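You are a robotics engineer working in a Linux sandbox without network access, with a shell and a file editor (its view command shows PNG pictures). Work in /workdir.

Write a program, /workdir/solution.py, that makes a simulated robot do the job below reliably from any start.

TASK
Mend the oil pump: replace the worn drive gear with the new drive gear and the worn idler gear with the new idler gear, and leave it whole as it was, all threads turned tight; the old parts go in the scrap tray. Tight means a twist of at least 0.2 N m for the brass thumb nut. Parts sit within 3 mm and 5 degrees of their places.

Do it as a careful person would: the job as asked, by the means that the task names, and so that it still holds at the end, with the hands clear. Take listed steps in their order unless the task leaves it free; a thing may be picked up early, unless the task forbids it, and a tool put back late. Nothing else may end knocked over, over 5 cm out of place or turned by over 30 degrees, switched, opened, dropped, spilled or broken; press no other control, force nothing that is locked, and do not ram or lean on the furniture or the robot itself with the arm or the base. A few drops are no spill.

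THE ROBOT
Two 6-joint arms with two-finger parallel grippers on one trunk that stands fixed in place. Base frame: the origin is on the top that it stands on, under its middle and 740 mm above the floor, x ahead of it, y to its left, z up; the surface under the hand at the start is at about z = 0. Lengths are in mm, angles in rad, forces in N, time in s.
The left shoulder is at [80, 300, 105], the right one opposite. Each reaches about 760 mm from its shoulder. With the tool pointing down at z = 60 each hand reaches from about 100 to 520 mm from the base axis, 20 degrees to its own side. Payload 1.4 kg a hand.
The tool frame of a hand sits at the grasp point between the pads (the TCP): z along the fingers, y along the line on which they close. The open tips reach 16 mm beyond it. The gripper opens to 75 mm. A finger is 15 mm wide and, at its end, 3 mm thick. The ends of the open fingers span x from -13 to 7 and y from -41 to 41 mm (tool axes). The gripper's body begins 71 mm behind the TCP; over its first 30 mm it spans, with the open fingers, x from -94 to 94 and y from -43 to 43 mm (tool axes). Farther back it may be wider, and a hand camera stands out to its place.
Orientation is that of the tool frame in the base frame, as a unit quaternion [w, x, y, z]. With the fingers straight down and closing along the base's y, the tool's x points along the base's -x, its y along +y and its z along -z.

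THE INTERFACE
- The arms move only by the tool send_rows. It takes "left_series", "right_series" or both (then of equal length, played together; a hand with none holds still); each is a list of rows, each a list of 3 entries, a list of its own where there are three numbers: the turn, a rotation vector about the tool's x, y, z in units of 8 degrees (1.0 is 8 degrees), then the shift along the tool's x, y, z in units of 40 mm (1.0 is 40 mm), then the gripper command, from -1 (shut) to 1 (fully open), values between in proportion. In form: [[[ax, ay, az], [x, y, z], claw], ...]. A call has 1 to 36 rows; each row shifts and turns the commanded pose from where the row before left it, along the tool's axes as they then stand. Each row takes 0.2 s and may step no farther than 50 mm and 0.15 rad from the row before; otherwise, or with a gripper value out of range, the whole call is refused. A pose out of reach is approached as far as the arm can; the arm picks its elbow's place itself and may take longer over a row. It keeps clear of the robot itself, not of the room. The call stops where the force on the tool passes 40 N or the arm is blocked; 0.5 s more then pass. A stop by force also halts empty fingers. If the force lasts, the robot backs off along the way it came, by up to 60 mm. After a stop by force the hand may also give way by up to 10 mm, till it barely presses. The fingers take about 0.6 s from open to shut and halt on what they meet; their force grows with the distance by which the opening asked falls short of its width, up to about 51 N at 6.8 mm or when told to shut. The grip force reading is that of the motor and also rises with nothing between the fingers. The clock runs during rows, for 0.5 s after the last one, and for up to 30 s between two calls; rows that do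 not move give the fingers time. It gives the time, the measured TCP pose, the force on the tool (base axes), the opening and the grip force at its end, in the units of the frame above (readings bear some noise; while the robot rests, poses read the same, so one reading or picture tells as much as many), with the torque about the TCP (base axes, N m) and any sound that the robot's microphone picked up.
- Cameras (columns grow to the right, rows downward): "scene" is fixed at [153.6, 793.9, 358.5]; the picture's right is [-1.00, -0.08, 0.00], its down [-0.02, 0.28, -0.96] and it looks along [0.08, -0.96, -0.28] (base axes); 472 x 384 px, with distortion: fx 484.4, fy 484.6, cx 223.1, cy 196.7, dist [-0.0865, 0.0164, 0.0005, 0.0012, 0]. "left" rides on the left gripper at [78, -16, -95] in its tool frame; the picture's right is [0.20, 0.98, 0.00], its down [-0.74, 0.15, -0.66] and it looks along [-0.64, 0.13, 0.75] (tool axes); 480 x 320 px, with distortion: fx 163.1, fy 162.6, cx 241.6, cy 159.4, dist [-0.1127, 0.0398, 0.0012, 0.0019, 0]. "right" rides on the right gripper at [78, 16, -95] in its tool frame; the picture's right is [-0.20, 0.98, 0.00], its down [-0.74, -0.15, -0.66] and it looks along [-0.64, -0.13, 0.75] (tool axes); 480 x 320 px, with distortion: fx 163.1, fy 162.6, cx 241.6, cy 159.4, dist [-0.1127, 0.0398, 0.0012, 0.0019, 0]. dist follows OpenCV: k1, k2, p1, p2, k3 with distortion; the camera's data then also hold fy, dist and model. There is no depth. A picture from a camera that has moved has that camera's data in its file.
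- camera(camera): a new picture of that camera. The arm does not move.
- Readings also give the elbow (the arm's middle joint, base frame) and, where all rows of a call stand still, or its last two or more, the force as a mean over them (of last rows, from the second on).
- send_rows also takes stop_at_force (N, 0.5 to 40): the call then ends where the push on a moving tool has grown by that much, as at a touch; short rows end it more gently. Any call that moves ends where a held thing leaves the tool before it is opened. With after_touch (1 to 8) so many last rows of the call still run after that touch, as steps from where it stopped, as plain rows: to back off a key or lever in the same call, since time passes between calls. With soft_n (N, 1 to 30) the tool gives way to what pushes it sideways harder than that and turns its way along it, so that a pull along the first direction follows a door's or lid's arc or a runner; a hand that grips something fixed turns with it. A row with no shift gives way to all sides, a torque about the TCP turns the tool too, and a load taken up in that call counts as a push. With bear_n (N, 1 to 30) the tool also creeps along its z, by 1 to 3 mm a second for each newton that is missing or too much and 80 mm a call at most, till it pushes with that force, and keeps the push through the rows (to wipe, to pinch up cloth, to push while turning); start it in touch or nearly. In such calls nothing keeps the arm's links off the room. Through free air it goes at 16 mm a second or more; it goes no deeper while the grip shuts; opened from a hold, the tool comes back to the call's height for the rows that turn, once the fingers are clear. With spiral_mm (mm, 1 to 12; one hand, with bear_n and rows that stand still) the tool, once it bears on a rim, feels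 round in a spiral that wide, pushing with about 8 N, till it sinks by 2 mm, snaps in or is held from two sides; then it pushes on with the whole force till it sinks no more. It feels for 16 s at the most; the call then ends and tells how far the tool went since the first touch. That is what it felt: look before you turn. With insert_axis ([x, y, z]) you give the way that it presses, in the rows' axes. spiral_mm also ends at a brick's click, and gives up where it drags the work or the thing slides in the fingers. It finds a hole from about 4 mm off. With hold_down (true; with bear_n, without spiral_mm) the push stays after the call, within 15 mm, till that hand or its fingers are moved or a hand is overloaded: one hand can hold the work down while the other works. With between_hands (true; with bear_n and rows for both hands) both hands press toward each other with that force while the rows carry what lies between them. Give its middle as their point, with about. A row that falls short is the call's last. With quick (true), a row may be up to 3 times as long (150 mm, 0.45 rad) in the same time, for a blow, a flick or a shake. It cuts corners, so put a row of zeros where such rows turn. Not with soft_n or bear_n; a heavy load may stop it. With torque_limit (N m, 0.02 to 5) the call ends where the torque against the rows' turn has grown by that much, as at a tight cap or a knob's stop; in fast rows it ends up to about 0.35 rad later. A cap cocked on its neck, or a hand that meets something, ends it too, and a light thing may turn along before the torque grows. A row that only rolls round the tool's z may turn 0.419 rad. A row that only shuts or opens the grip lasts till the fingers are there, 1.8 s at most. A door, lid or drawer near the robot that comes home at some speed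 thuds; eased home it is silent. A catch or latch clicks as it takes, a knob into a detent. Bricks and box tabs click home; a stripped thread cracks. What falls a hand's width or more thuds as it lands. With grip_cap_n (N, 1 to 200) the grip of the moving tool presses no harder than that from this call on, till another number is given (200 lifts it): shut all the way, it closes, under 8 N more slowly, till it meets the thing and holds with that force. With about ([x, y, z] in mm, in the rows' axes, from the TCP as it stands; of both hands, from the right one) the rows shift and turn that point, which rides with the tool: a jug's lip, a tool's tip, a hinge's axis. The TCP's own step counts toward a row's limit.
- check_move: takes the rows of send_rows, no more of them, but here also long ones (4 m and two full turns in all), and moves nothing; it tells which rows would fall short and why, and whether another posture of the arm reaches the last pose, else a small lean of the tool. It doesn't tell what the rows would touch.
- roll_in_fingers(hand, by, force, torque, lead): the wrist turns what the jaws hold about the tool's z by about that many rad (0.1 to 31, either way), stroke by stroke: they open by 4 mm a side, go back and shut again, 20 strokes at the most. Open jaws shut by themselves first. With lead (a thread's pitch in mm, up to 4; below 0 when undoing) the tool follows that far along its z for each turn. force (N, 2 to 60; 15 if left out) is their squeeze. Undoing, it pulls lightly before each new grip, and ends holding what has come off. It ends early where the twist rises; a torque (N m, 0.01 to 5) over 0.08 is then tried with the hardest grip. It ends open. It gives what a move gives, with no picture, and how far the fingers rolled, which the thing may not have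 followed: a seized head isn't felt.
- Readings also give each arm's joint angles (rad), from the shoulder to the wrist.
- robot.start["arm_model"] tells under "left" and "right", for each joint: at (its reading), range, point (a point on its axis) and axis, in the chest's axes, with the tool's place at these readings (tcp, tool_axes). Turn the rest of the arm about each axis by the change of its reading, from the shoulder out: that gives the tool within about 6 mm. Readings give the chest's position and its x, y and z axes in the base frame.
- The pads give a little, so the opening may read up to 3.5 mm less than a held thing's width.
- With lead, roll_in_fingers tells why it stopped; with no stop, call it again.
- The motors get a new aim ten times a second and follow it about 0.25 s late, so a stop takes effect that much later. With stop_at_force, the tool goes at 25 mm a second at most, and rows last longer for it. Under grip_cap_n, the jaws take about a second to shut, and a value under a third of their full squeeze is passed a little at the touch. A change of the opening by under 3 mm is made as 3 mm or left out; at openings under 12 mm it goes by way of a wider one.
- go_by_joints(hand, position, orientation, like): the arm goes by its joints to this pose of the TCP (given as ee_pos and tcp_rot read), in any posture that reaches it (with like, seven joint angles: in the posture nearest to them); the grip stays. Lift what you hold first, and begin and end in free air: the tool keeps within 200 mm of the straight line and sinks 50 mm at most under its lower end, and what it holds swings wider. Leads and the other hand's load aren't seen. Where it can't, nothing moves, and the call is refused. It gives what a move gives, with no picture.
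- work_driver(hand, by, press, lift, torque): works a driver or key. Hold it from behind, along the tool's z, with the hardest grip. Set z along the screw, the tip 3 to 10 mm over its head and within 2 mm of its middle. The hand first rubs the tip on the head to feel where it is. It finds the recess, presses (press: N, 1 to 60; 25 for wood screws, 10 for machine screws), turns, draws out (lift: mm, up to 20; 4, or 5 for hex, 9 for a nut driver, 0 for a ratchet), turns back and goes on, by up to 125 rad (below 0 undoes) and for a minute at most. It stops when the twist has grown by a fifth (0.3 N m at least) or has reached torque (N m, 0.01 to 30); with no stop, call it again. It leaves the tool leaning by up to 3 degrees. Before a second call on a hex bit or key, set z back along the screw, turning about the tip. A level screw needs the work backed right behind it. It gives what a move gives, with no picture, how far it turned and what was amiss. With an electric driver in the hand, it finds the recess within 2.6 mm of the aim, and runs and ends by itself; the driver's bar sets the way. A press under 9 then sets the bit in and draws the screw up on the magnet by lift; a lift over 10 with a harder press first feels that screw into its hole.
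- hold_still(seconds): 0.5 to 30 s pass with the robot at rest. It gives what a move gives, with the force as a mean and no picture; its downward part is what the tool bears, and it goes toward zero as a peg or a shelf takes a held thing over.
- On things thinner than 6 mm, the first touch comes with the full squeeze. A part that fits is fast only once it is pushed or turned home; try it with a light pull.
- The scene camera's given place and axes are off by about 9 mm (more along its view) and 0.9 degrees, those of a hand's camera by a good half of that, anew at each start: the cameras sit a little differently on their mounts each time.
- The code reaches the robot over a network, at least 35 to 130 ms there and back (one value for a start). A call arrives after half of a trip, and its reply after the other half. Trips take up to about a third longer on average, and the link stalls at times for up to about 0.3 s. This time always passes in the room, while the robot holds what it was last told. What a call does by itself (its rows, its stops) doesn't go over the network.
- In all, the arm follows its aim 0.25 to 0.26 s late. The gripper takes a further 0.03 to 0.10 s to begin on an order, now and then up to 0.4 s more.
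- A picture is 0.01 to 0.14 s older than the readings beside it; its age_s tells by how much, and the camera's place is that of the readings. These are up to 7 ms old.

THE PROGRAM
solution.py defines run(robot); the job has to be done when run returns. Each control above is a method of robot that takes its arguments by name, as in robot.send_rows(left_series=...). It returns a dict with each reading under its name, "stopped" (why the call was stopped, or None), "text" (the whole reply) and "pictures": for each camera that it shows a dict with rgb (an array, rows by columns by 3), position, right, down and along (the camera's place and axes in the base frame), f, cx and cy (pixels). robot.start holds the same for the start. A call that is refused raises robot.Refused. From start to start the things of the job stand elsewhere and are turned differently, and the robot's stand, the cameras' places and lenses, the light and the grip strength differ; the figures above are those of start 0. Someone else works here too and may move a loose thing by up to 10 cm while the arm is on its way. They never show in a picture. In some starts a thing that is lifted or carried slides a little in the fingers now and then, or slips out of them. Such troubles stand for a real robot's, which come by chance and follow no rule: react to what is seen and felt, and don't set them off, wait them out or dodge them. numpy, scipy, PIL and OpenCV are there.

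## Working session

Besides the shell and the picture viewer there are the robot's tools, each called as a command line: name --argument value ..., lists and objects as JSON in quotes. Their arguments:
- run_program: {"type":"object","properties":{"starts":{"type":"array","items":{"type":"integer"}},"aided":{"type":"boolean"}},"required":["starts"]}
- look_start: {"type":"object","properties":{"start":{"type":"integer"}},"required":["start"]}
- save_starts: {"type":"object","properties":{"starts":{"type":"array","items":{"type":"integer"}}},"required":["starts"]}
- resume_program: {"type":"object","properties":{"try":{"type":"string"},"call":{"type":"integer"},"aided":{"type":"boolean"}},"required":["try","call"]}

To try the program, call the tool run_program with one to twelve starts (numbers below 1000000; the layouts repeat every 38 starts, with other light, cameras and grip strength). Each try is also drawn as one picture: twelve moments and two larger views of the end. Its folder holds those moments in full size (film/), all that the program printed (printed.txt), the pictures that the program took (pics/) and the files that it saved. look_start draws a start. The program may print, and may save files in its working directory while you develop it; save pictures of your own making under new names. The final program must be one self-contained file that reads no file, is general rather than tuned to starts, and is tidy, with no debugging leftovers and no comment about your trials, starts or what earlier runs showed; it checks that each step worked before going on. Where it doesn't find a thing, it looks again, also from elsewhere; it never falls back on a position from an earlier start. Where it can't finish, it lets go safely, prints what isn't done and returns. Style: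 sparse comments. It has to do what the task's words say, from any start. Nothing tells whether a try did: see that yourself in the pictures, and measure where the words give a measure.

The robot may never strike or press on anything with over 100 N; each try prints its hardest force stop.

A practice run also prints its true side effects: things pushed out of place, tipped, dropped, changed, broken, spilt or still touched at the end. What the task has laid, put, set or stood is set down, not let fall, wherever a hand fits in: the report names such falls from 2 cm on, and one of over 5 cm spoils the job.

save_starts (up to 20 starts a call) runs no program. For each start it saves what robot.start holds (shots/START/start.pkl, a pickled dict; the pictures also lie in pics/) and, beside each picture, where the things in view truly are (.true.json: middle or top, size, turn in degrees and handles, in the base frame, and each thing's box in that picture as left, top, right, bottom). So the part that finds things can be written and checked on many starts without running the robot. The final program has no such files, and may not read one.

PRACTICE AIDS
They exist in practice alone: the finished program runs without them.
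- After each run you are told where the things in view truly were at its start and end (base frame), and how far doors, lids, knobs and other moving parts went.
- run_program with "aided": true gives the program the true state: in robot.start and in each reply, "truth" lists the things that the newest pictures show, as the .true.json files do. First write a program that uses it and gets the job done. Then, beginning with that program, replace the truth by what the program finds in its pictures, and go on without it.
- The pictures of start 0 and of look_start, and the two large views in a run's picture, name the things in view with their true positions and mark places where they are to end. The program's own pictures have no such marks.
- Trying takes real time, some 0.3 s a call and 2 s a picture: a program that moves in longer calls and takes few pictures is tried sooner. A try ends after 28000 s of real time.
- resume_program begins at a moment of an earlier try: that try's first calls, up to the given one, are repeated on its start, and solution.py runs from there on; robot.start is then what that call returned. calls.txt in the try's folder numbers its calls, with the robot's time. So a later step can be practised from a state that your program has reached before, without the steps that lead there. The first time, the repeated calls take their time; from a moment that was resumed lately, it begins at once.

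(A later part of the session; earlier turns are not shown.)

run_program --starts '[1061,1062,1063,1064,1065,1066,1067,1068,1069,1070,1071,1072]'

```text
start 1061: the program ran to its end; ended at 889 s after 485 calls; force stops 0; side effects: none; picture: runs/064_start1061/film.png
truly, at the start (base frame, mm): new drive gear middle [401.0, 237.0, 34.0], turned 155.0 degrees; new idler gear middle [356.0, 9.0, 25.0], turned -98.0 degrees; pump cover middle [270.0, -100.0, 79.0], turned -90.0 degrees; brass thumb nut middle [270.0, -38.0, 95.0], turned -90.0 degrees; brass thumb nut middle [270.0, -162.0, 95.0], turned -90.0 degrees; worn drive gear middle [270.0, -84.0, 69.0], turned -90.0 degrees; scrap tray top [269.0, -348.0, 4.0], turned -61.0 degrees; scrap tray middle [269.0, -348.0, 15.0], turned -61.0 degrees; leaflet middle [634.0, -25.0, 133.0], turned -87.0 degrees
truly, at the end (base frame, mm): new drive gear middle [270.0, -84.0, 69.0], turned 90.0 degrees; new idler gear middle [270.0, -116.0, 60.0], turned -37.0 degrees; pump cover middle [270.0, -100.0, 79.0], turned -90.0 degrees; brass thumb nut middle [270.0, -38.0, 95.0], turned 36.0 degrees; brass thumb nut middle [270.0, -162.0, 95.0], turned -6.0 degrees; worn drive gear middle [242.0, -332.0, 38.0], turned 147.0 degrees; worn idler gear middle [301.0, -367.0, 29.0], turned -43.0 degrees; scrap tray top [269.0, -348.0, 4.0], turned -61.0 degrees; scrap tray middle [269.0, -348.0, 15.0], turned -61.0 degrees; exhaust valve box middle [10.0, -500.0, 14.0], turned -96.0 degrees
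A thumb nut is tight: the twist reads 0.49 N m.
A thumb nut is tight: the twist reads 0.59 N m.
The pump is mended.

start 1062: the program ran to its end; ended at 1138 s after 620 calls; force stops 0; side effects: none; picture: runs/064_start1062/film.png
truly, at the start (base frame, mm): new drive gear middle [330.0, 86.0, 34.0], turned -150.0 degrees; new idler gear middle [433.0, 229.0, 25.0], turned -177.0 degrees; pump cover middle [220.0, -50.0, 79.0], turned -90.0 degrees; brass thumb nut middle [220.0, 12.0, 95.0], turned -90.0 degrees; brass thumb nut middle [220.0, -112.0, 95.0], turned -90.0 degrees; worn drive gear middle [220.0, -34.0, 69.0], turned -90.0 degrees; scrap tray top [221.0, -382.0, 4.0], turned -104.0 degrees; scrap tray middle [221.0, -382.0, 15.0], turned -104.0 degrees; leaflet middle [450.0, -173.0, 133.0], turned -91.0 degrees; exhaust valve box middle [-40.0, -450.0, 14.0], turned -96.0 degrees
truly, at the end (base frame, mm): new drive gear middle [220.0, -34.0, 69.0], turned 90.0 degrees; pump cover middle [220.0, -50.0, 79.0], turned -90.0 degrees; brass thumb nut middle [220.0, 12.0, 95.0], turned -36.0 degrees; brass thumb nut middle [220.0, -112.0, 95.0], turned 25.0 degrees; worn drive gear middle [197.0, -408.0, 38.0], turned 118.0 degrees; worn idler gear middle [246.0, -360.0, 29.0], turned 133.0 degrees; scrap tray top [221.0, -382.0, 4.0], turned -104.0 degrees; scrap tray middle [221.0, -382.0, 15.0], turned -104.0 degrees; exhaust valve box middle [-40.0, -450.0, 14.0], turned -96.0 degrees; leaflet middle [450.0, -173.0, 133.0], turned -91.0 degrees
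A thumb nut is tight: the twist reads 0.52 N m.
Trying to screw a thumb nut tight: the nut does not take the thread
A thumb nut is tight: the twist reads 0.51 N m.
The pump is mended.

start 1063: the program ran to its end; ended at 1073 s after 589 calls; force stops 0; side effects: none; picture: runs/064_start1063/film.png
truly, at the start (base frame, mm): new drive gear middle [368.0, 163.0, 18.0], turned -66.0 degrees; new idler gear middle [193.0, 118.0, 25.0], turned -93.0 degrees; pump cover middle [270.0, -100.0, 79.0], turned -90.0 degrees; brass thumb nut middle [270.0, -38.0, 95.0], turned -90.0 degrees; brass thumb nut middle [270.0, -162.0, 95.0], turned -90.0 degrees; worn drive gear middle [270.0, -84.0, 69.0], turned -90.0 degrees; scrap tray top [261.0, -400.0, 4.0], turned -50.0 degrees; scrap tray middle [261.0, -400.0, 15.0], turned -50.0 degrees; leaflet middle [626.0, -39.0, 133.0], turned -89.0 degrees
truly, at the end (base frame, mm): new drive gear middle [270.0, -84.0, 69.0], turned 162.0 degrees; new idler gear middle [270.0, -116.0, 60.0], turned -73.0 degrees; pump cover middle [270.0, -100.0, 79.0], turned -90.0 degrees; brass thumb nut middle [270.0, -38.0, 95.0], turned -18.0 degrees; brass thumb nut middle [270.0, -162.0, 95.0], turned 28.0 degrees; worn drive gear middle [229.0, -392.0, 38.0], turned 129.0 degrees; worn idler gear middle [294.0, -413.0, 29.0], turned -7.0 degrees; scrap tray top [261.0, -400.0, 4.0], turned -50.0 degrees; scrap tray middle [261.0, -400.0, 15.0], turned -50.0 degrees; exhaust valve box middle [10.0, -500.0, 14.0], turned -96.0 degrees
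A thumb nut is tight: the twist reads 0.58 N m.
A thumb nut is tight: the twist reads 0.53 N m.
The pump is mended.

start 1064: the program ran to its end; ended at 1207 s after 656 calls; force stops 0; side effects: none; picture: runs/064_start1064/film.png
truly, at the start (base frame, mm): new drive gear middle [261.0, 268.0, 34.0], turned -5.0 degrees; new idler gear middle [192.0, -234.0, 25.0], turned -59.0 degrees; pump cover middle [270.0, -100.0, 79.0], turned -90.0 degrees; brass thumb nut middle [270.0, -38.0, 95.0], turned -90.0 degrees; brass thumb nut middle [270.0, -162.0, 95.0], turned -90.0 degrees; worn drive gear middle [270.0, -84.0, 69.0], turned -90.0 degrees; scrap tray top [203.0, -424.0, 4.0], turned -101.0 degrees; scrap tray middle [203.0, -424.0, 15.0], turned -101.0 degrees; leaflet middle [521.0, -12.0, 133.0], turned -102.0 degrees
truly, at the end (base frame, mm): new drive gear middle [270.0, -84.0, 69.0], turned 162.0 degrees; new idler gear middle [270.0, -116.0, 60.0], turned 72.0 degrees; pump cover middle [270.0, -100.0, 79.0], turned -90.0 degrees; brass thumb nut middle [270.0, -38.0, 95.0], turned -27.0 degrees; brass thumb nut middle [270.0, -162.0, 95.0], turned 30.0 degrees; worn drive gear middle [180.0, -452.0, 38.0], turned 105.0 degrees; worn idler gear middle [227.0, -402.0, 29.0], turned -104.0 degrees; scrap tray top [203.0, -424.0, 4.0], turned -101.0 degrees; scrap tray middle [203.0, -424.0, 15.0], turned -101.0 degrees; exhaust valve box middle [10.0, -500.0, 14.0], turned -96.0 degrees
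Trying to fit the new drive gear: the new drive gear slipped out
A thumb nut is tight: the twist reads 0.56 N m.
Trying to screw a thumb nut tight: the right arm was stopped: stopped in row 8 (right hand): the held thing left the tool; the commanded pose is now the measured one
A thumb nut is tight: the twist reads 0.61 N m.
The pump is mended.

start 1065: the program ran to its end; ended at 1217 s after 623 calls; force stops 0; side effects: none; picture: runs/064_start1065/film.png
truly, at the start (base frame, mm): new drive gear middle [348.0, 29.0, 34.0], turned -93.0 degrees; new idler gear middle [347.0, -171.0, 25.0], turned -96.0 degrees; pump cover middle [270.0, -100.0, 79.0], turned -90.0 degrees; brass thumb nut middle [270.0, -38.0, 95.0], turned -90.0 degrees; brass thumb nut middle [270.0, -162.0, 95.0], turned -90.0 degrees; worn drive gear middle [270.0, -84.0, 69.0], turned -90.0 degrees; scrap tray middle [233.0, -331.0, 15.0], turned -60.0 degrees; leaflet middle [545.0, 32.0, 133.0], turned -109.0 degrees
truly, at the end (base frame, mm): new drive gear middle [270.0, -84.0, 69.0], turned -90.0 degrees; new idler gear middle [270.0, -116.0, 60.0], turned -72.0 degrees; pump cover middle [270.0, -101.0, 79.0], turned -90.0 degrees; brass thumb nut middle [270.0, -38.0, 95.0], turned -40.0 degrees; brass thumb nut middle [270.0, -162.0, 95.0], turned 53.0 degrees; worn drive gear middle [235.0, -370.0, 38.0], turned 136.0 degrees; worn idler gear middle [235.0, -299.0, 29.0], turned -72.0 degrees; scrap tray top [233.0, -331.0, 4.0], turned -60.0 degrees; scrap tray middle [233.0, -331.0, 15.0], turned -60.0 degrees; exhaust valve box middle [10.0, -500.0, 14.0], turned -96.0 degrees
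A thumb nut is tight: the twist reads 0.47 N m.
A thumb nut is tight: the twist reads 0.47 N m.
The pump is mended.

start 1066: the program ran to its end; ended at 1224 s after 811 calls; force stops 0; side effects: none; picture: runs/064_start1066/film.png
truly, at the start (base frame, mm): new drive gear middle [85.0, 141.0, 34.0], turned 33.0 degrees; new idler gear middle [96.0, -9.0, 25.0], turned 140.0 degrees; pump cover middle [170.0, -150.0, 79.0], turned -90.0 degrees; brass thumb nut middle [170.0, -88.0, 95.0], turned -90.0 degrees; brass thumb nut middle [170.0, -212.0, 95.0], turned -90.0 degrees; worn drive gear middle [170.0, -134.0, 69.0], turned -90.0 degrees; scrap tray top [272.0, -419.0, 4.0], turned -53.0 degrees; scrap tray middle [272.0, -419.0, 15.0], turned -53.0 degrees; leaflet middle [408.0, -43.0, 133.0], turned -84.0 degrees
truly, at the end (base frame, mm): new drive gear middle [170.0, -134.0, 69.0], turned 18.0 degrees; pump cover middle [169.0, -150.0, 79.0], turned -90.0 degrees; brass thumb nut middle [170.0, -88.0, 95.0], turned 33.0 degrees; brass thumb nut middle [170.0, -212.0, 95.0], turned -86.0 degrees; worn drive gear middle [243.0, -409.0, 38.0], turned 177.0 degrees; worn idler gear middle [305.0, -435.0, 29.0], turned -52.0 degrees; scrap tray top [272.0, -419.0, 4.0], turned -53.0 degrees; scrap tray middle [272.0, -419.0, 15.0], turned -53.0 degrees; exhaust valve box middle [-90.0, -550.0, 14.0], turned -96.0 degrees
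Trying to fit the new drive gear: the new drive gear does not go in
A thumb nut is tight: the twist reads 0.52 N m.
A thumb nut is tight: the twist reads 0.56 N m.
The pump is mended.

start 1067: the program ran to its end; ended at 1005 s after 553 calls; force stops 0; side effects: none; picture: runs/064_start1067/film.png
truly, at the start (base frame, mm): new drive gear middle [296.0, 327.0, 34.0], turned 125.0 degrees; new idler gear middle [44.0, 84.0, 25.0], turned 158.0 degrees; pump cover middle [220.0, -50.0, 79.0], turned -90.0 degrees; brass thumb nut middle [220.0, 12.0, 95.0], turned -90.0 degrees; brass thumb nut middle [220.0, -112.0, 95.0], turned -90.0 degrees; worn drive gear middle [220.0, -34.0, 69.0], turned -90.0 degrees; scrap tray top [356.0, -298.0, 4.0], turned -72.0 degrees; scrap tray middle [356.0, -298.0, 15.0], turned -72.0 degrees; leaflet middle [513.0, 37.0, 133.0], turned -90.0 degrees
truly, at the end (base frame, mm): new drive gear middle [220.0, -34.0, 69.0], turned 89.0 degrees; pump cover middle [220.0, -51.0, 79.0], turned -90.0 degrees; brass thumb nut middle [220.0, 12.0, 95.0], turned 2.0 degrees; brass thumb nut middle [220.0, -112.0, 95.0], turned 11.0 degrees; worn drive gear middle [331.0, -277.0, 38.0], turned 160.0 degrees; worn idler gear middle [383.0, -323.0, 29.0], turned -167.0 degrees; scrap tray top [356.0, -298.0, 4.0], turned -72.0 degrees; scrap tray middle [356.0, -298.0, 15.0], turned -72.0 degrees; exhaust valve box middle [-40.0, -450.0, 14.0], turned -96.0 degrees
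A thumb nut is tight: the twist reads 0.51 N m.
A thumb nut is tight: the twist reads 0.57 N m.
The pump is mended.

start 1068: the program ran to its end; ended at 972 s after 550 calls; force stops 0; side effects: none; picture: runs/064_start1068/film.png
truly, at the start (base frame, mm): new drive gear middle [445.0, -9.0, 34.0], turned -60.0 degrees; new idler gear middle [435.0, 191.0, 25.0], turned -113.0 degrees; pump cover middle [320.0, -150.0, 79.0], turned -90.0 degrees; brass thumb nut middle [320.0, -88.0, 95.0], turned -90.0 degrees; brass thumb nut middle [320.0, -212.0, 95.0], turned -90.0 degrees; worn drive gear middle [320.0, -134.0, 69.0], turned -90.0 degrees; scrap tray top [236.0, -354.0, 4.0], turned -88.0 degrees; scrap tray middle [236.0, -354.0, 15.0], turned -88.0 degrees; leaflet middle [616.0, -80.0, 133.0], turned -84.0 degrees; exhaust valve box middle [60.0, -550.0, 14.0], turned -96.0 degrees
truly, at the end (base frame, mm): new idler gear middle [320.0, -166.0, 60.0], turned 176.0 degrees; pump cover middle [320.0, -151.0, 79.0], turned -90.0 degrees; brass thumb nut middle [320.0, -88.0, 95.0], turned -22.0 degrees; brass thumb nut middle [320.0, -212.0, 95.0], turned -11.0 degrees; worn drive gear middle [216.0, -328.0, 38.0], turned -119.0 degrees; worn idler gear middle [257.0, -385.0, 29.0], turned -49.0 degrees; scrap tray top [236.0, -354.0, 4.0], turned -88.0 degrees; scrap tray middle [236.0, -354.0, 15.0], turned -88.0 degrees; exhaust valve box middle [60.0, -550.0, 14.0], turned -96.0 degrees
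A thumb nut is tight: the twist reads 0.55 N m.
A thumb nut is tight: the twist reads 0.53 N m.
The pump is mended.

start 1069: the program ran to its end; ended at 1060 s after 559 calls; force stops 0; side effects: none; picture: runs/064_start1069/film.png
truly, at the start (base frame, mm): new drive gear middle [436.0, 199.0, 34.0], turned -85.0 degrees; new idler gear middle [208.0, -112.0, 25.0], turned 48.0 degrees; pump cover middle [320.0, -150.0, 79.0], turned -90.0 degrees; brass thumb nut middle [320.0, -88.0, 95.0], turned -90.0 degrees; brass thumb nut middle [320.0, -212.0, 95.0], turned -90.0 degrees; worn drive gear middle [320.0, -134.0, 69.0], turned -90.0 degrees; scrap tray top [252.0, -371.0, 4.0], turned -120.0 degrees; scrap tray middle [252.0, -371.0, 15.0], turned -120.0 degrees; leaflet middle [572.0, -133.0, 133.0], turned -70.0 degrees; exhaust valve box middle [60.0, -550.0, 14.0], turned -96.0 degrees
truly, at the end (base frame, mm): new drive gear middle [320.0, -134.0, 69.0], turned -126.0 degrees; new idler gear middle [320.0, -166.0, 60.0], turned 72.0 degrees; pump cover middle [320.0, -150.0, 79.0], turned -90.0 degrees; brass thumb nut middle [320.0, -88.0, 95.0], turned 90.0 degrees; brass thumb nut middle [320.0, -212.0, 95.0], turned 28.0 degrees; worn drive gear middle [223.0, -390.0, 38.0], turned -142.0 degrees; worn idler gear middle [285.0, -356.0, 29.0], turned 4.0 degrees; scrap tray top [252.0, -371.0, 4.0], turned -120.0 degrees; scrap tray middle [252.0, -371.0, 15.0], turned -120.0 degrees; exhaust valve box middle [60.0, -550.0, 14.0], turned -96.0 degrees
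A thumb nut is tight: the twist reads 0.58 N m.
A thumb nut is tight: the twist reads 0.48 N m.
The pump is mended.

start 1070: the program ran to its end; ended at 1099 s after 589 calls; force stops 0; side effects: none; picture: runs/064_start1070/film.png
truly, at the start (base frame, mm): new drive gear middle [214.0, 126.0, 34.0], turned -66.0 degrees; new idler gear middle [303.0, 17.0, 25.0], turned 162.0 degrees; pump cover middle [320.0, -150.0, 79.0], turned -90.0 degrees; brass thumb nut middle [320.0, -88.0, 95.0], turned -90.0 degrees; brass thumb nut middle [320.0, -212.0, 95.0], turned -90.0 degrees; worn drive gear middle [320.0, -134.0, 69.0], turned -90.0 degrees; scrap tray top [286.0, -469.0, 4.0], turned -113.0 degrees; leaflet middle [587.0, -204.0, 133.0], turned -111.0 degrees; scrap tray middle [286.0, -469.0, 15.0], turned -113.0 degrees; exhaust valve box middle [60.0, -550.0, 14.0], turned -96.0 degrees
truly, at the end (base frame, mm): new drive gear middle [320.0, -134.0, 69.0], turned -53.0 degrees; new idler gear middle [320.0, -166.0, 60.0], turned 35.0 degrees; pump cover middle [320.0, -150.0, 79.0], turned -90.0 degrees; brass thumb nut middle [320.0, -88.0, 95.0], turned -8.0 degrees; brass thumb nut middle [320.0, -212.0, 95.0], turned -69.0 degrees; worn drive gear middle [283.0, -439.0, 38.0], turned 119.0 degrees; worn idler gear middle [291.0, -506.0, 29.0], turned -28.0 degrees; scrap tray top [286.0, -469.0, 4.0], turned -113.0 degrees; scrap tray middle [286.0, -469.0, 15.0], turned -113.0 degrees; exhaust valve box middle [60.0, -550.0, 14.0], turned -96.0 degrees
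Trying to take the cover off: the cover slipped out
A thumb nut is tight: the twist reads 0.83 N m.
Trying to screw a thumb nut tight: the thumb nut is not where it was
Trying to screw a thumb nut tight: the thumb nut slipped out
A thumb nut is tight: the twist reads 0.59 N m.
The pump is mended.

start 1071: the program ran to its end; ended at 1133 s after 660 calls; force stops 0; side effects: none; picture: runs/064_start1071/film.png
truly, at the start (base frame, mm): new drive gear middle [324.0, 87.0, 34.0], turned 92.0 degrees; new idler gear middle [97.0, 18.0, 25.0], turned 107.0 degrees; pump cover middle [170.0, -100.0, 79.0], turned -90.0 degrees; brass thumb nut middle [170.0, -38.0, 95.0], turned -90.0 degrees; brass thumb nut middle [170.0, -162.0, 95.0], turned -90.0 degrees; worn drive gear middle [170.0, -84.0, 69.0], turned -90.0 degrees; scrap tray top [255.0, -353.0, 4.0], turned -115.0 degrees; scrap tray middle [255.0, -353.0, 15.0], turned -115.0 degrees; leaflet middle [518.0, 8.0, 133.0], turned -98.0 degrees
truly, at the end (base frame, mm): new drive gear middle [170.0, -84.0, 69.0], turned 54.0 degrees; pump cover middle [170.0, -100.0, 79.0], turned -90.0 degrees; brass thumb nut middle [170.0, -38.0, 95.0], turned 46.0 degrees; brass thumb nut middle [170.0, -162.0, 95.0], turned 32.0 degrees; worn drive gear middle [238.0, -328.0, 23.0], turned 128.0 degrees; worn idler gear middle [260.0, -388.0, 29.0], turned -144.0 degrees; scrap tray top [255.0, -353.0, 4.0], turned -115.0 degrees; scrap tray middle [255.0, -353.0, 15.0], turned -115.0 degrees; exhaust valve box middle [-90.0, -500.0, 14.0], turned -96.0 degrees
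Trying to scrap the worn drive gear: the worn drive gear slipped out
Trying to scrap the worn drive gear: cannot bring the fingers round the worn drive gear
Trying to scrap the worn drive gear: cannot bring the fingers round the worn drive gear
A thumb nut is tight: the twist reads 0.59 N m.
A thumb nut is tight: the twist reads 0.62 N m.
The pump is mended.

start 1072: the program ran to its end; ended at 1625 s after 659 calls; force stops 0; side effects: pump worn drive was dropped, not set down; picture: runs/064_start1072/film.png
truly, at the start (base frame, mm): new drive gear middle [318.0, 149.0, 39.0], turned 36.0 degrees; new idler gear middle [305.0, -190.0, 33.0], turned -163.0 degrees; pump cover middle [270.0, -100.0, 79.0], turned -90.0 degrees; brass thumb nut middle [270.0, -38.0, 95.0], turned -90.0 degrees; brass thumb nut middle [270.0, -162.0, 95.0], turned -90.0 degrees; worn drive gear middle [270.0, -84.0, 69.0], turned -90.0 degrees; scrap tray top [227.0, -405.0, 4.0], turned -73.0 degrees; scrap tray middle [227.0, -405.0, 15.0], turned -73.0 degrees; leaflet middle [574.0, -116.0, 133.0], turned -78.0 degrees
truly, at the end (base frame, mm): new drive gear middle [318.0, 149.0, 39.0], turned 36.0 degrees; new idler gear middle [264.0, -215.0, 19.0], turned 122.0 degrees; pump cover middle [373.0, -294.0, 9.0], turned 156.0 degrees; brass thumb nut middle [155.0, -81.0, 8.0], turned -19.0 degrees; brass thumb nut middle [155.0, -2.0, 8.0], turned -49.0 degrees; worn drive gear middle [460.0, -101.0, 19.0], turned -150.0 degrees; scrap tray top [227.0, -405.0, 4.0], turned -73.0 degrees; scrap tray middle [227.0, -405.0, 15.0], turned -73.0 degrees; exhaust valve box middle [10.0, -500.0, 14.0], turned -96.0 degrees
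Trying to scrap the worn drive gear: the worn drive gear slipped out
Trying to scrap the worn drive gear: cannot reach the worn drive gear
Trying to scrap the worn drive gear: cannot reach the worn drive gear
Trying to scrap the worn drive gear: cannot reach the worn drive gear
Trying to scrap the worn drive gear: cannot reach the worn drive gear
Trying to scrap the worn drive gear: cannot reach the worn drive gear
Trying to scrap the worn drive gear: cannot reach the worn drive gear
Trying to scrap the worn drive gear: cannot reach the worn drive gear
Trying to scrap the worn drive gear: cannot reach the worn drive gear
Trying to scrap the worn drive gear: cannot reach the worn drive gear
Trying to scrap the worn drive gear: cannot reach the worn drive gear
Trying to scrap the worn drive gear: cannot reach the worn drive gear
Trying to scrap the worn drive gear: cannot reach the worn drive gear
Trying to scrap the worn drive gear: cannot reach the worn drive gear
Trying to scrap the worn drive gear: cannot reach the worn drive gear
Trying to scrap the worn drive gear: cannot reach the worn drive gear
Trying to scrap the worn drive gear: cannot reach the worn drive gear
Trying to scrap the worn drive gear: cannot reach the worn drive gear
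Trying to scrap the worn drive gear: cannot reach the worn drive gear
Trying to scrap the worn drive gear: cannot reach the worn drive gear
Not done: scrap the worn drive gear; scrap the worn idler gear; fit the new drive gear; fit the new idler gear; put the cover on; screw a thumb nut tight; screw a thumb nut tight; see that the pump is whole
```

View /workdir/runs/064_start1072/film.png

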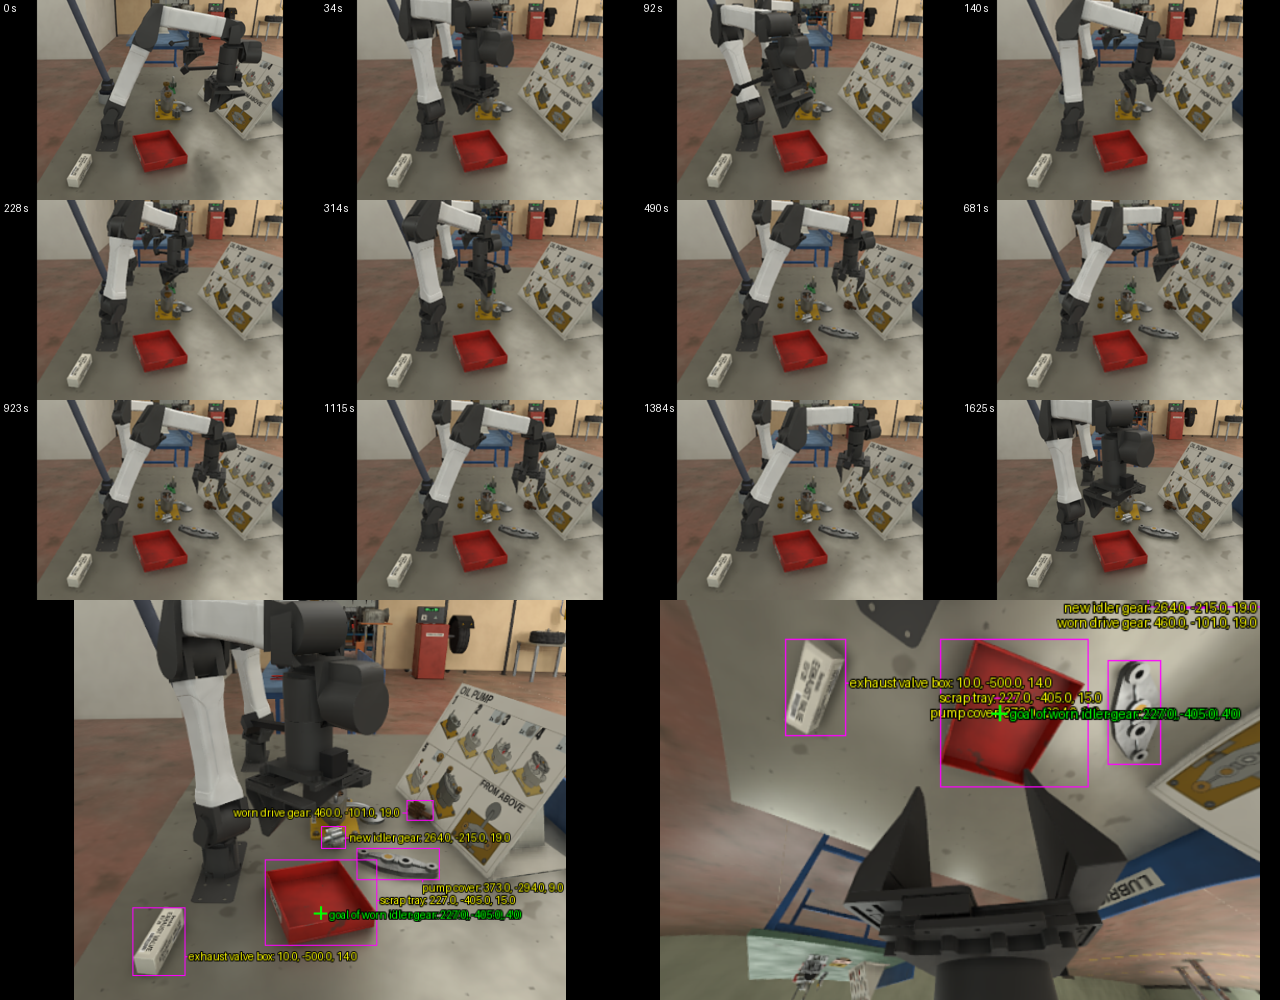

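```bash
cd /workdir && cat src/i_handling.py
```

```text
# ---------------------------------------------------------------- taking and putting

LEANS = (0.0, 0.2, 0.4)
ANY_LEAN = (0.0, 0.3, -0.3, 0.6, -0.6, 0.7, 0.8, -0.8)


def turned_to(held, tilt):
    """The axes of a held thing once the tool leans from straight down just so far that the thing has this tilt."""
    axes = DOWN @ held[:3, :3]
    return rot(unit(np.cross(axes[:, 2], UP) + [0, 1e-6, 0]) * (tilt_of(axes) - tilt)) @ axes


def cheapest(options):
    """The pair (cost, choice) of least cost; the choice is None if all are endless."""
    return min([(np.inf, None), *options], key=by_score)


class Handling(Finding):
    """Takes loose things up and sets them down."""

    def grasp_cost(self, thing, pose, grasp, backs=(3, 22)):
        tool = thing.tool(grasp, pose)
        if clearance(carried(tool, hand_balls(grasp.hold.width + 4)), placed(thing.parts, pose)) < 0:
            return np.inf
        tools = [shifted(thing.tool(grasp, pose, back), max(-thing.floor(pose), 0) * UP) for back in backs]
        cost = self.cost(grasp.arm, tools, grasp.hold.opening, self.shapes(thing))
        if cost < np.inf:
            cost += 5 * self.screened(apply(pose, thing.cloud[::4]), tool @ grasp.arm.mount)
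        return cost + abs(grasp.lean) + 0.4 * grasp.rise + 2 * abs(grasp.roll) + 4 * abs(grasp.skew)

    def allowed(self, thing, grasp):
        """Close by the robot, its own check has the last word on a grasp."""
        arm = grasp.arm
        if not self.cramped(arm, arm.solve(thing.tool(grasp))):
            return True
        self.use(arm)
        return arm.allows([thing.tool(grasp, back=back) for back in (90, 45, 20, self.leeway / 4 - 2)])

    def grasps(self, thing, pose, arms, leans, manners, allowed=lambda thing, grasp: True):
        """The ways (cost, grasp) to take a thing at a pose, best first."""
        found = []
        for way in itertools.product(arms, thing.turns(pose), leans):
            best = np.inf, None
            for grasp in (Grasp(*way, *manner) for manner in manners):
                if best[0] > 3 + abs(grasp.lean):
                    cost = self.grasp_cost(thing, pose, grasp) + thing.setback(grasp, pose)
                    if cost < best[0] and allowed(thing, grasp):
                        best = cost, grasp
            found.append(best)
        return sorted((pair for pair in found if pair[1]), key=by_score)

    def at_hand(self, thing, leans, hold):
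        """The ways to take a thing where it is."""
        return self.grasps(thing, thing.pose, self.arms, leans, list(thing.manners(hold, self.leeway)), self.allowed)

    def choose(self, thing, ways, after):
        """The grasp that suits best, with after(arm, the thing's pose in the tool) as the cost of what follows."""
        best, tried = (np.inf, None), set()
        for cost, grasp in ways:
            sort = grasp.arm, grasp.lean, grasp.turn * (len(thing.turns(thing.pose)) == 2)
            if sort not in tried and cost < best[0] - 0.5:
                tried.add(sort)
                best = cheapest([best, (cost + after(grasp.arm, inv(thing.tool(grasp)) @ thing.pose), grasp)])
        return best[1]

    def close_on(self, thing, grasp):
        """Brings the open fingers round a thing, looking on the way, and shuts them."""
        arm = grasp.arm
        thing.failed.append((arm, thing.tool(grasp)))
        self.travel(arm, thing.tool(grasp, back=45))
        arm.grip(grasp.hold.opening)
        self.sight(arm, thing, 8)
        if self.grasp_cost(thing, thing.pose, grasp, [7]) == np.inf:
            raise Trouble(f"the {thing.name} needs another grasp")
        arm.relax()
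        self.must(arm, arm.move(thing.tool(grasp, back=24), 8))
        self.sight(arm, thing, 4)
        for slack in np.array([1, 1.3, 1.8]) * (1.5 if thing.tilted else 1):
            arm.settle(thing.tool(grasp), (1.5 if thing.anchor is self.survey else 1.2) * slack, PINCH)
            self.sight(arm, thing, 2)
            if (np.abs(apply(inv(arm.pose) @ thing.tool(grasp), PINCH) - PINCH) < np.array([2, 3, 2.5]) * slack).all():
                break
        else:
            raise Trouble(f"cannot bring the fingers round the {thing.name}")
        self.must(arm, arm.grip(0.0))
        if abs(arm.width - grasp.hold.width + 0.5) > 3.5:
            self.miss(thing, f"the fingers did not close on the {thing.name}")
        thing.hold, thing.failed = grasp.hold, []

    def lift(self, arm, thing, height):
        """Lifts the thing that the fingers have closed on."""
        arm.origin, anchor, held = arm.pose, thing.anchor, inv(arm.pose) @ thing.pose
        held[1, 3] -= apply(held, thing.hold.height * UP)[1]
        thing.set(arm.pose @ held, arm)
        arm.load, thing.misses = thing.weight, []
        done = arm.move(shifted(arm.pose, height * (UP if anchor or self.on_pump(thing) else self.way_up(arm))), 5)
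        self.must(arm, True)
        if not done or anchor is self.survey and arm.pose[2, 3] - arm.origin[2, 3] < height - 9:
            self.let_go(arm, anchor, 30)
            raise Trouble(f"the {thing.name} is stuck")
        self.sight_held(arm.look())

    def take(self, thing, grasp):
        height = max(36, DECK + 8 - thing.floor(thing.pose)) if self.on_pump(thing) else 36 + 6 * thing.tilted
        self.close_on(thing, grasp)
        self.lift(grasp.arm, thing, height)
        return grasp.arm

    def fetch(self, thing, after, leans=LEANS, any_way_up=False):
        """Takes a thing up with a grasp that suits what follows. If there is none, rights it or hands it over."""
        @lru_cache
        def suits(arm, turn):
            tools = [thing.tool(Grasp(arm, turn, lean, thing.holds[0]), np.eye(4)) for lean in leans]
            return any(after(arm, inv(tool)) < np.inf for tool in tools)

        for _ in range(7):
            if thing.lost:
                self.find(thing)
            if thing.tilted:
                grasp = any_way_up and self.choose(thing, self.at_hand(thing, ANY_LEAN[:5], thing.holds[-1]), after)
            else:
                grasp = self.choose(thing, self.at_hand(thing, leans, thing.holds[0]), after)
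            if grasp:
                return self.take(thing, grasp)
            self.improve(thing, lambda arm, turn: suits(arm, turn * (thing.kind == "cover")), leans)
        raise Trouble(f"cannot get the {thing.name} ready")

    def improve(self, thing, suits=lambda arm, turn: True, leans=LEANS):
        """Moves a thing to where it is better for a grasp that suits: more upright, or else turned, or nearer."""
        takers = [arm for arm in self.arms if suits(arm, 0.0) or suits(arm, np.pi)]
        at_hand = lru_cache(self.at_hand)
        plans = [(LEANS, 0.0, takers), (ANY_LEAN, 0.0, self.arms)]
        if thing.tilted:
            plans = [(ANY_LEAN, stage, arms) for stage in rad(thing.stages)
                     for arms in ([takers, self.arms] if len(takers) == 1 and stage < 0.5 else [self.arms])]
        for first, stage, arms in plans:
            def then(pose):
                if stage < 0.5:
                    pose = upright(pose[:3, 3] * [1, 1, 0], yaw_of(pose))
                ways = self.grasps(thing, pose, arms, leans[:2] if stage < 0.5 else (0.7,), [thing.holds[:1]])
                costs = [cost for cost, grasp in ways if arms is self.arms or suits(grasp.arm, grasp.turn)]
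                return costs[0] if costs else np.inf if stage < 0.5 else 20

            def placing(arm, held):
                return self.placing(thing, arm, held, stage, [arm] + [each for each in arms if arm not in arms], then)

            ways = at_hand(thing, first, thing.holds[-1 if stage else 0])
            grasp = self.choose(thing, ways, lambda arm, held: placing(arm, held)[0])
            if grasp:
                arm = self.take(thing, grasp)
                return self.put(arm, placing(arm, thing.local)[1])
        thing.failed, self.leeway = [], min(self.leeway + 8, 24)
        self.miss(thing, f"cannot reach the {thing.name}")

    def placing(self, thing, arm, held, tilt, arms, then=lambda pose: 0.0):
        """The cost and the pose of the best way to set a held thing down on the bench at a tilt."""
        axes = turned_to(held, tilt)
        tool = thing.resting(np.zeros(3), axes) @ inv(held)
        if (carried(tool, hand_balls(OPEN)) @ [0, 0, 1, -1]).min() < 0:
            return np.inf, None
        (spots, space), shapes, best = self.spots(thing, arms), self.shapes(thing), (np.inf, None)
        opening = min(thing.holds[-1].opening + 12, OPEN)
        for rank, spot in enumerate(spots):
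            options = []
            for turn in np.arange(-1.8, 1.9, 0.45):
                yaw = arm.bearing(spot) + turn + np.pi / 2 - np.arctan2(*tool[1::-1, 1])
                pose = thing.resting(spot, spin(yaw) @ axes)
                cells = ((apply(pose, thing.cloud) - BENCH[0, 0])[:, :2] / CELL).round().astype(int)
                free = space[tuple(cells.clip(0, np.array(space.shape) - 1).T)].min()
                tools = [shifted(pose @ inv(held), z * UP) for z in (1, 30)]
                if free > 6:
                    options.append((self.cost(arm, tools, opening, shapes) + 20 / free + 0.2 * rank, pose))
            for cost, pose in sorted(options, key=by_score)[:4]:
                if cost < best[0] - 1:
                    best = cheapest([best, (cost + then(pose), pose)])
            if best[0] < np.inf and rank >= 2:
                break
        return best

    def park(self, arm):
        """Sets the held thing down on the bench, upright if the grasp allows, or else back where it was."""
        thing = self.held_by(arm)
        poses = (self.placing(thing, arm, thing.local, tilt, [arm])[1] for tilt in rad(thing.stages))
        self.put(arm, next((pose for pose in poses if pose is not None), arm.origin @ thing.local))

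    def put(self, arm, pose, anchor=None):
        """Sets the held thing down at a pose, feeling for what it is to stand on."""
        thing = self.held_by(arm)
        if pose is None:
            raise Trouble(f"no place to set the {thing.name} down")

        def tool(rise):
            return shifted(pose @ inv(thing.local), rise * UP)

        self.plain &= apart(pose[:3, 3]) > 6
        self.travel(arm, tool(36))
        self.sight_held(arm.look())
        self.must(arm, arm.move(tool(10), 8))
        for depth in (8, 14, 20, 26):
            self.must(arm, arm.press([tool(-depth)], 3))
            if thing.pose[2, 3] - pose[2, 3] + depth > 5:
                break
        self.let_go(arm, anchor, 40)
        if not thing.tilted:
            self.sight(arm, thing, 4)
        elif anchor is None:
            thing.lose()

    def let_go(self, arm, anchor, rise):
        thing, arm.load = self.held_by(arm), 0.0
        arm.relax()
        thing.set(thing.pose, anchor)
        arm.grip(min(thing.hold.opening + 12 * (anchor is None), OPEN))
        self.must(arm, arm.move(shifted(arm.pose, rise * UP), 6))
```

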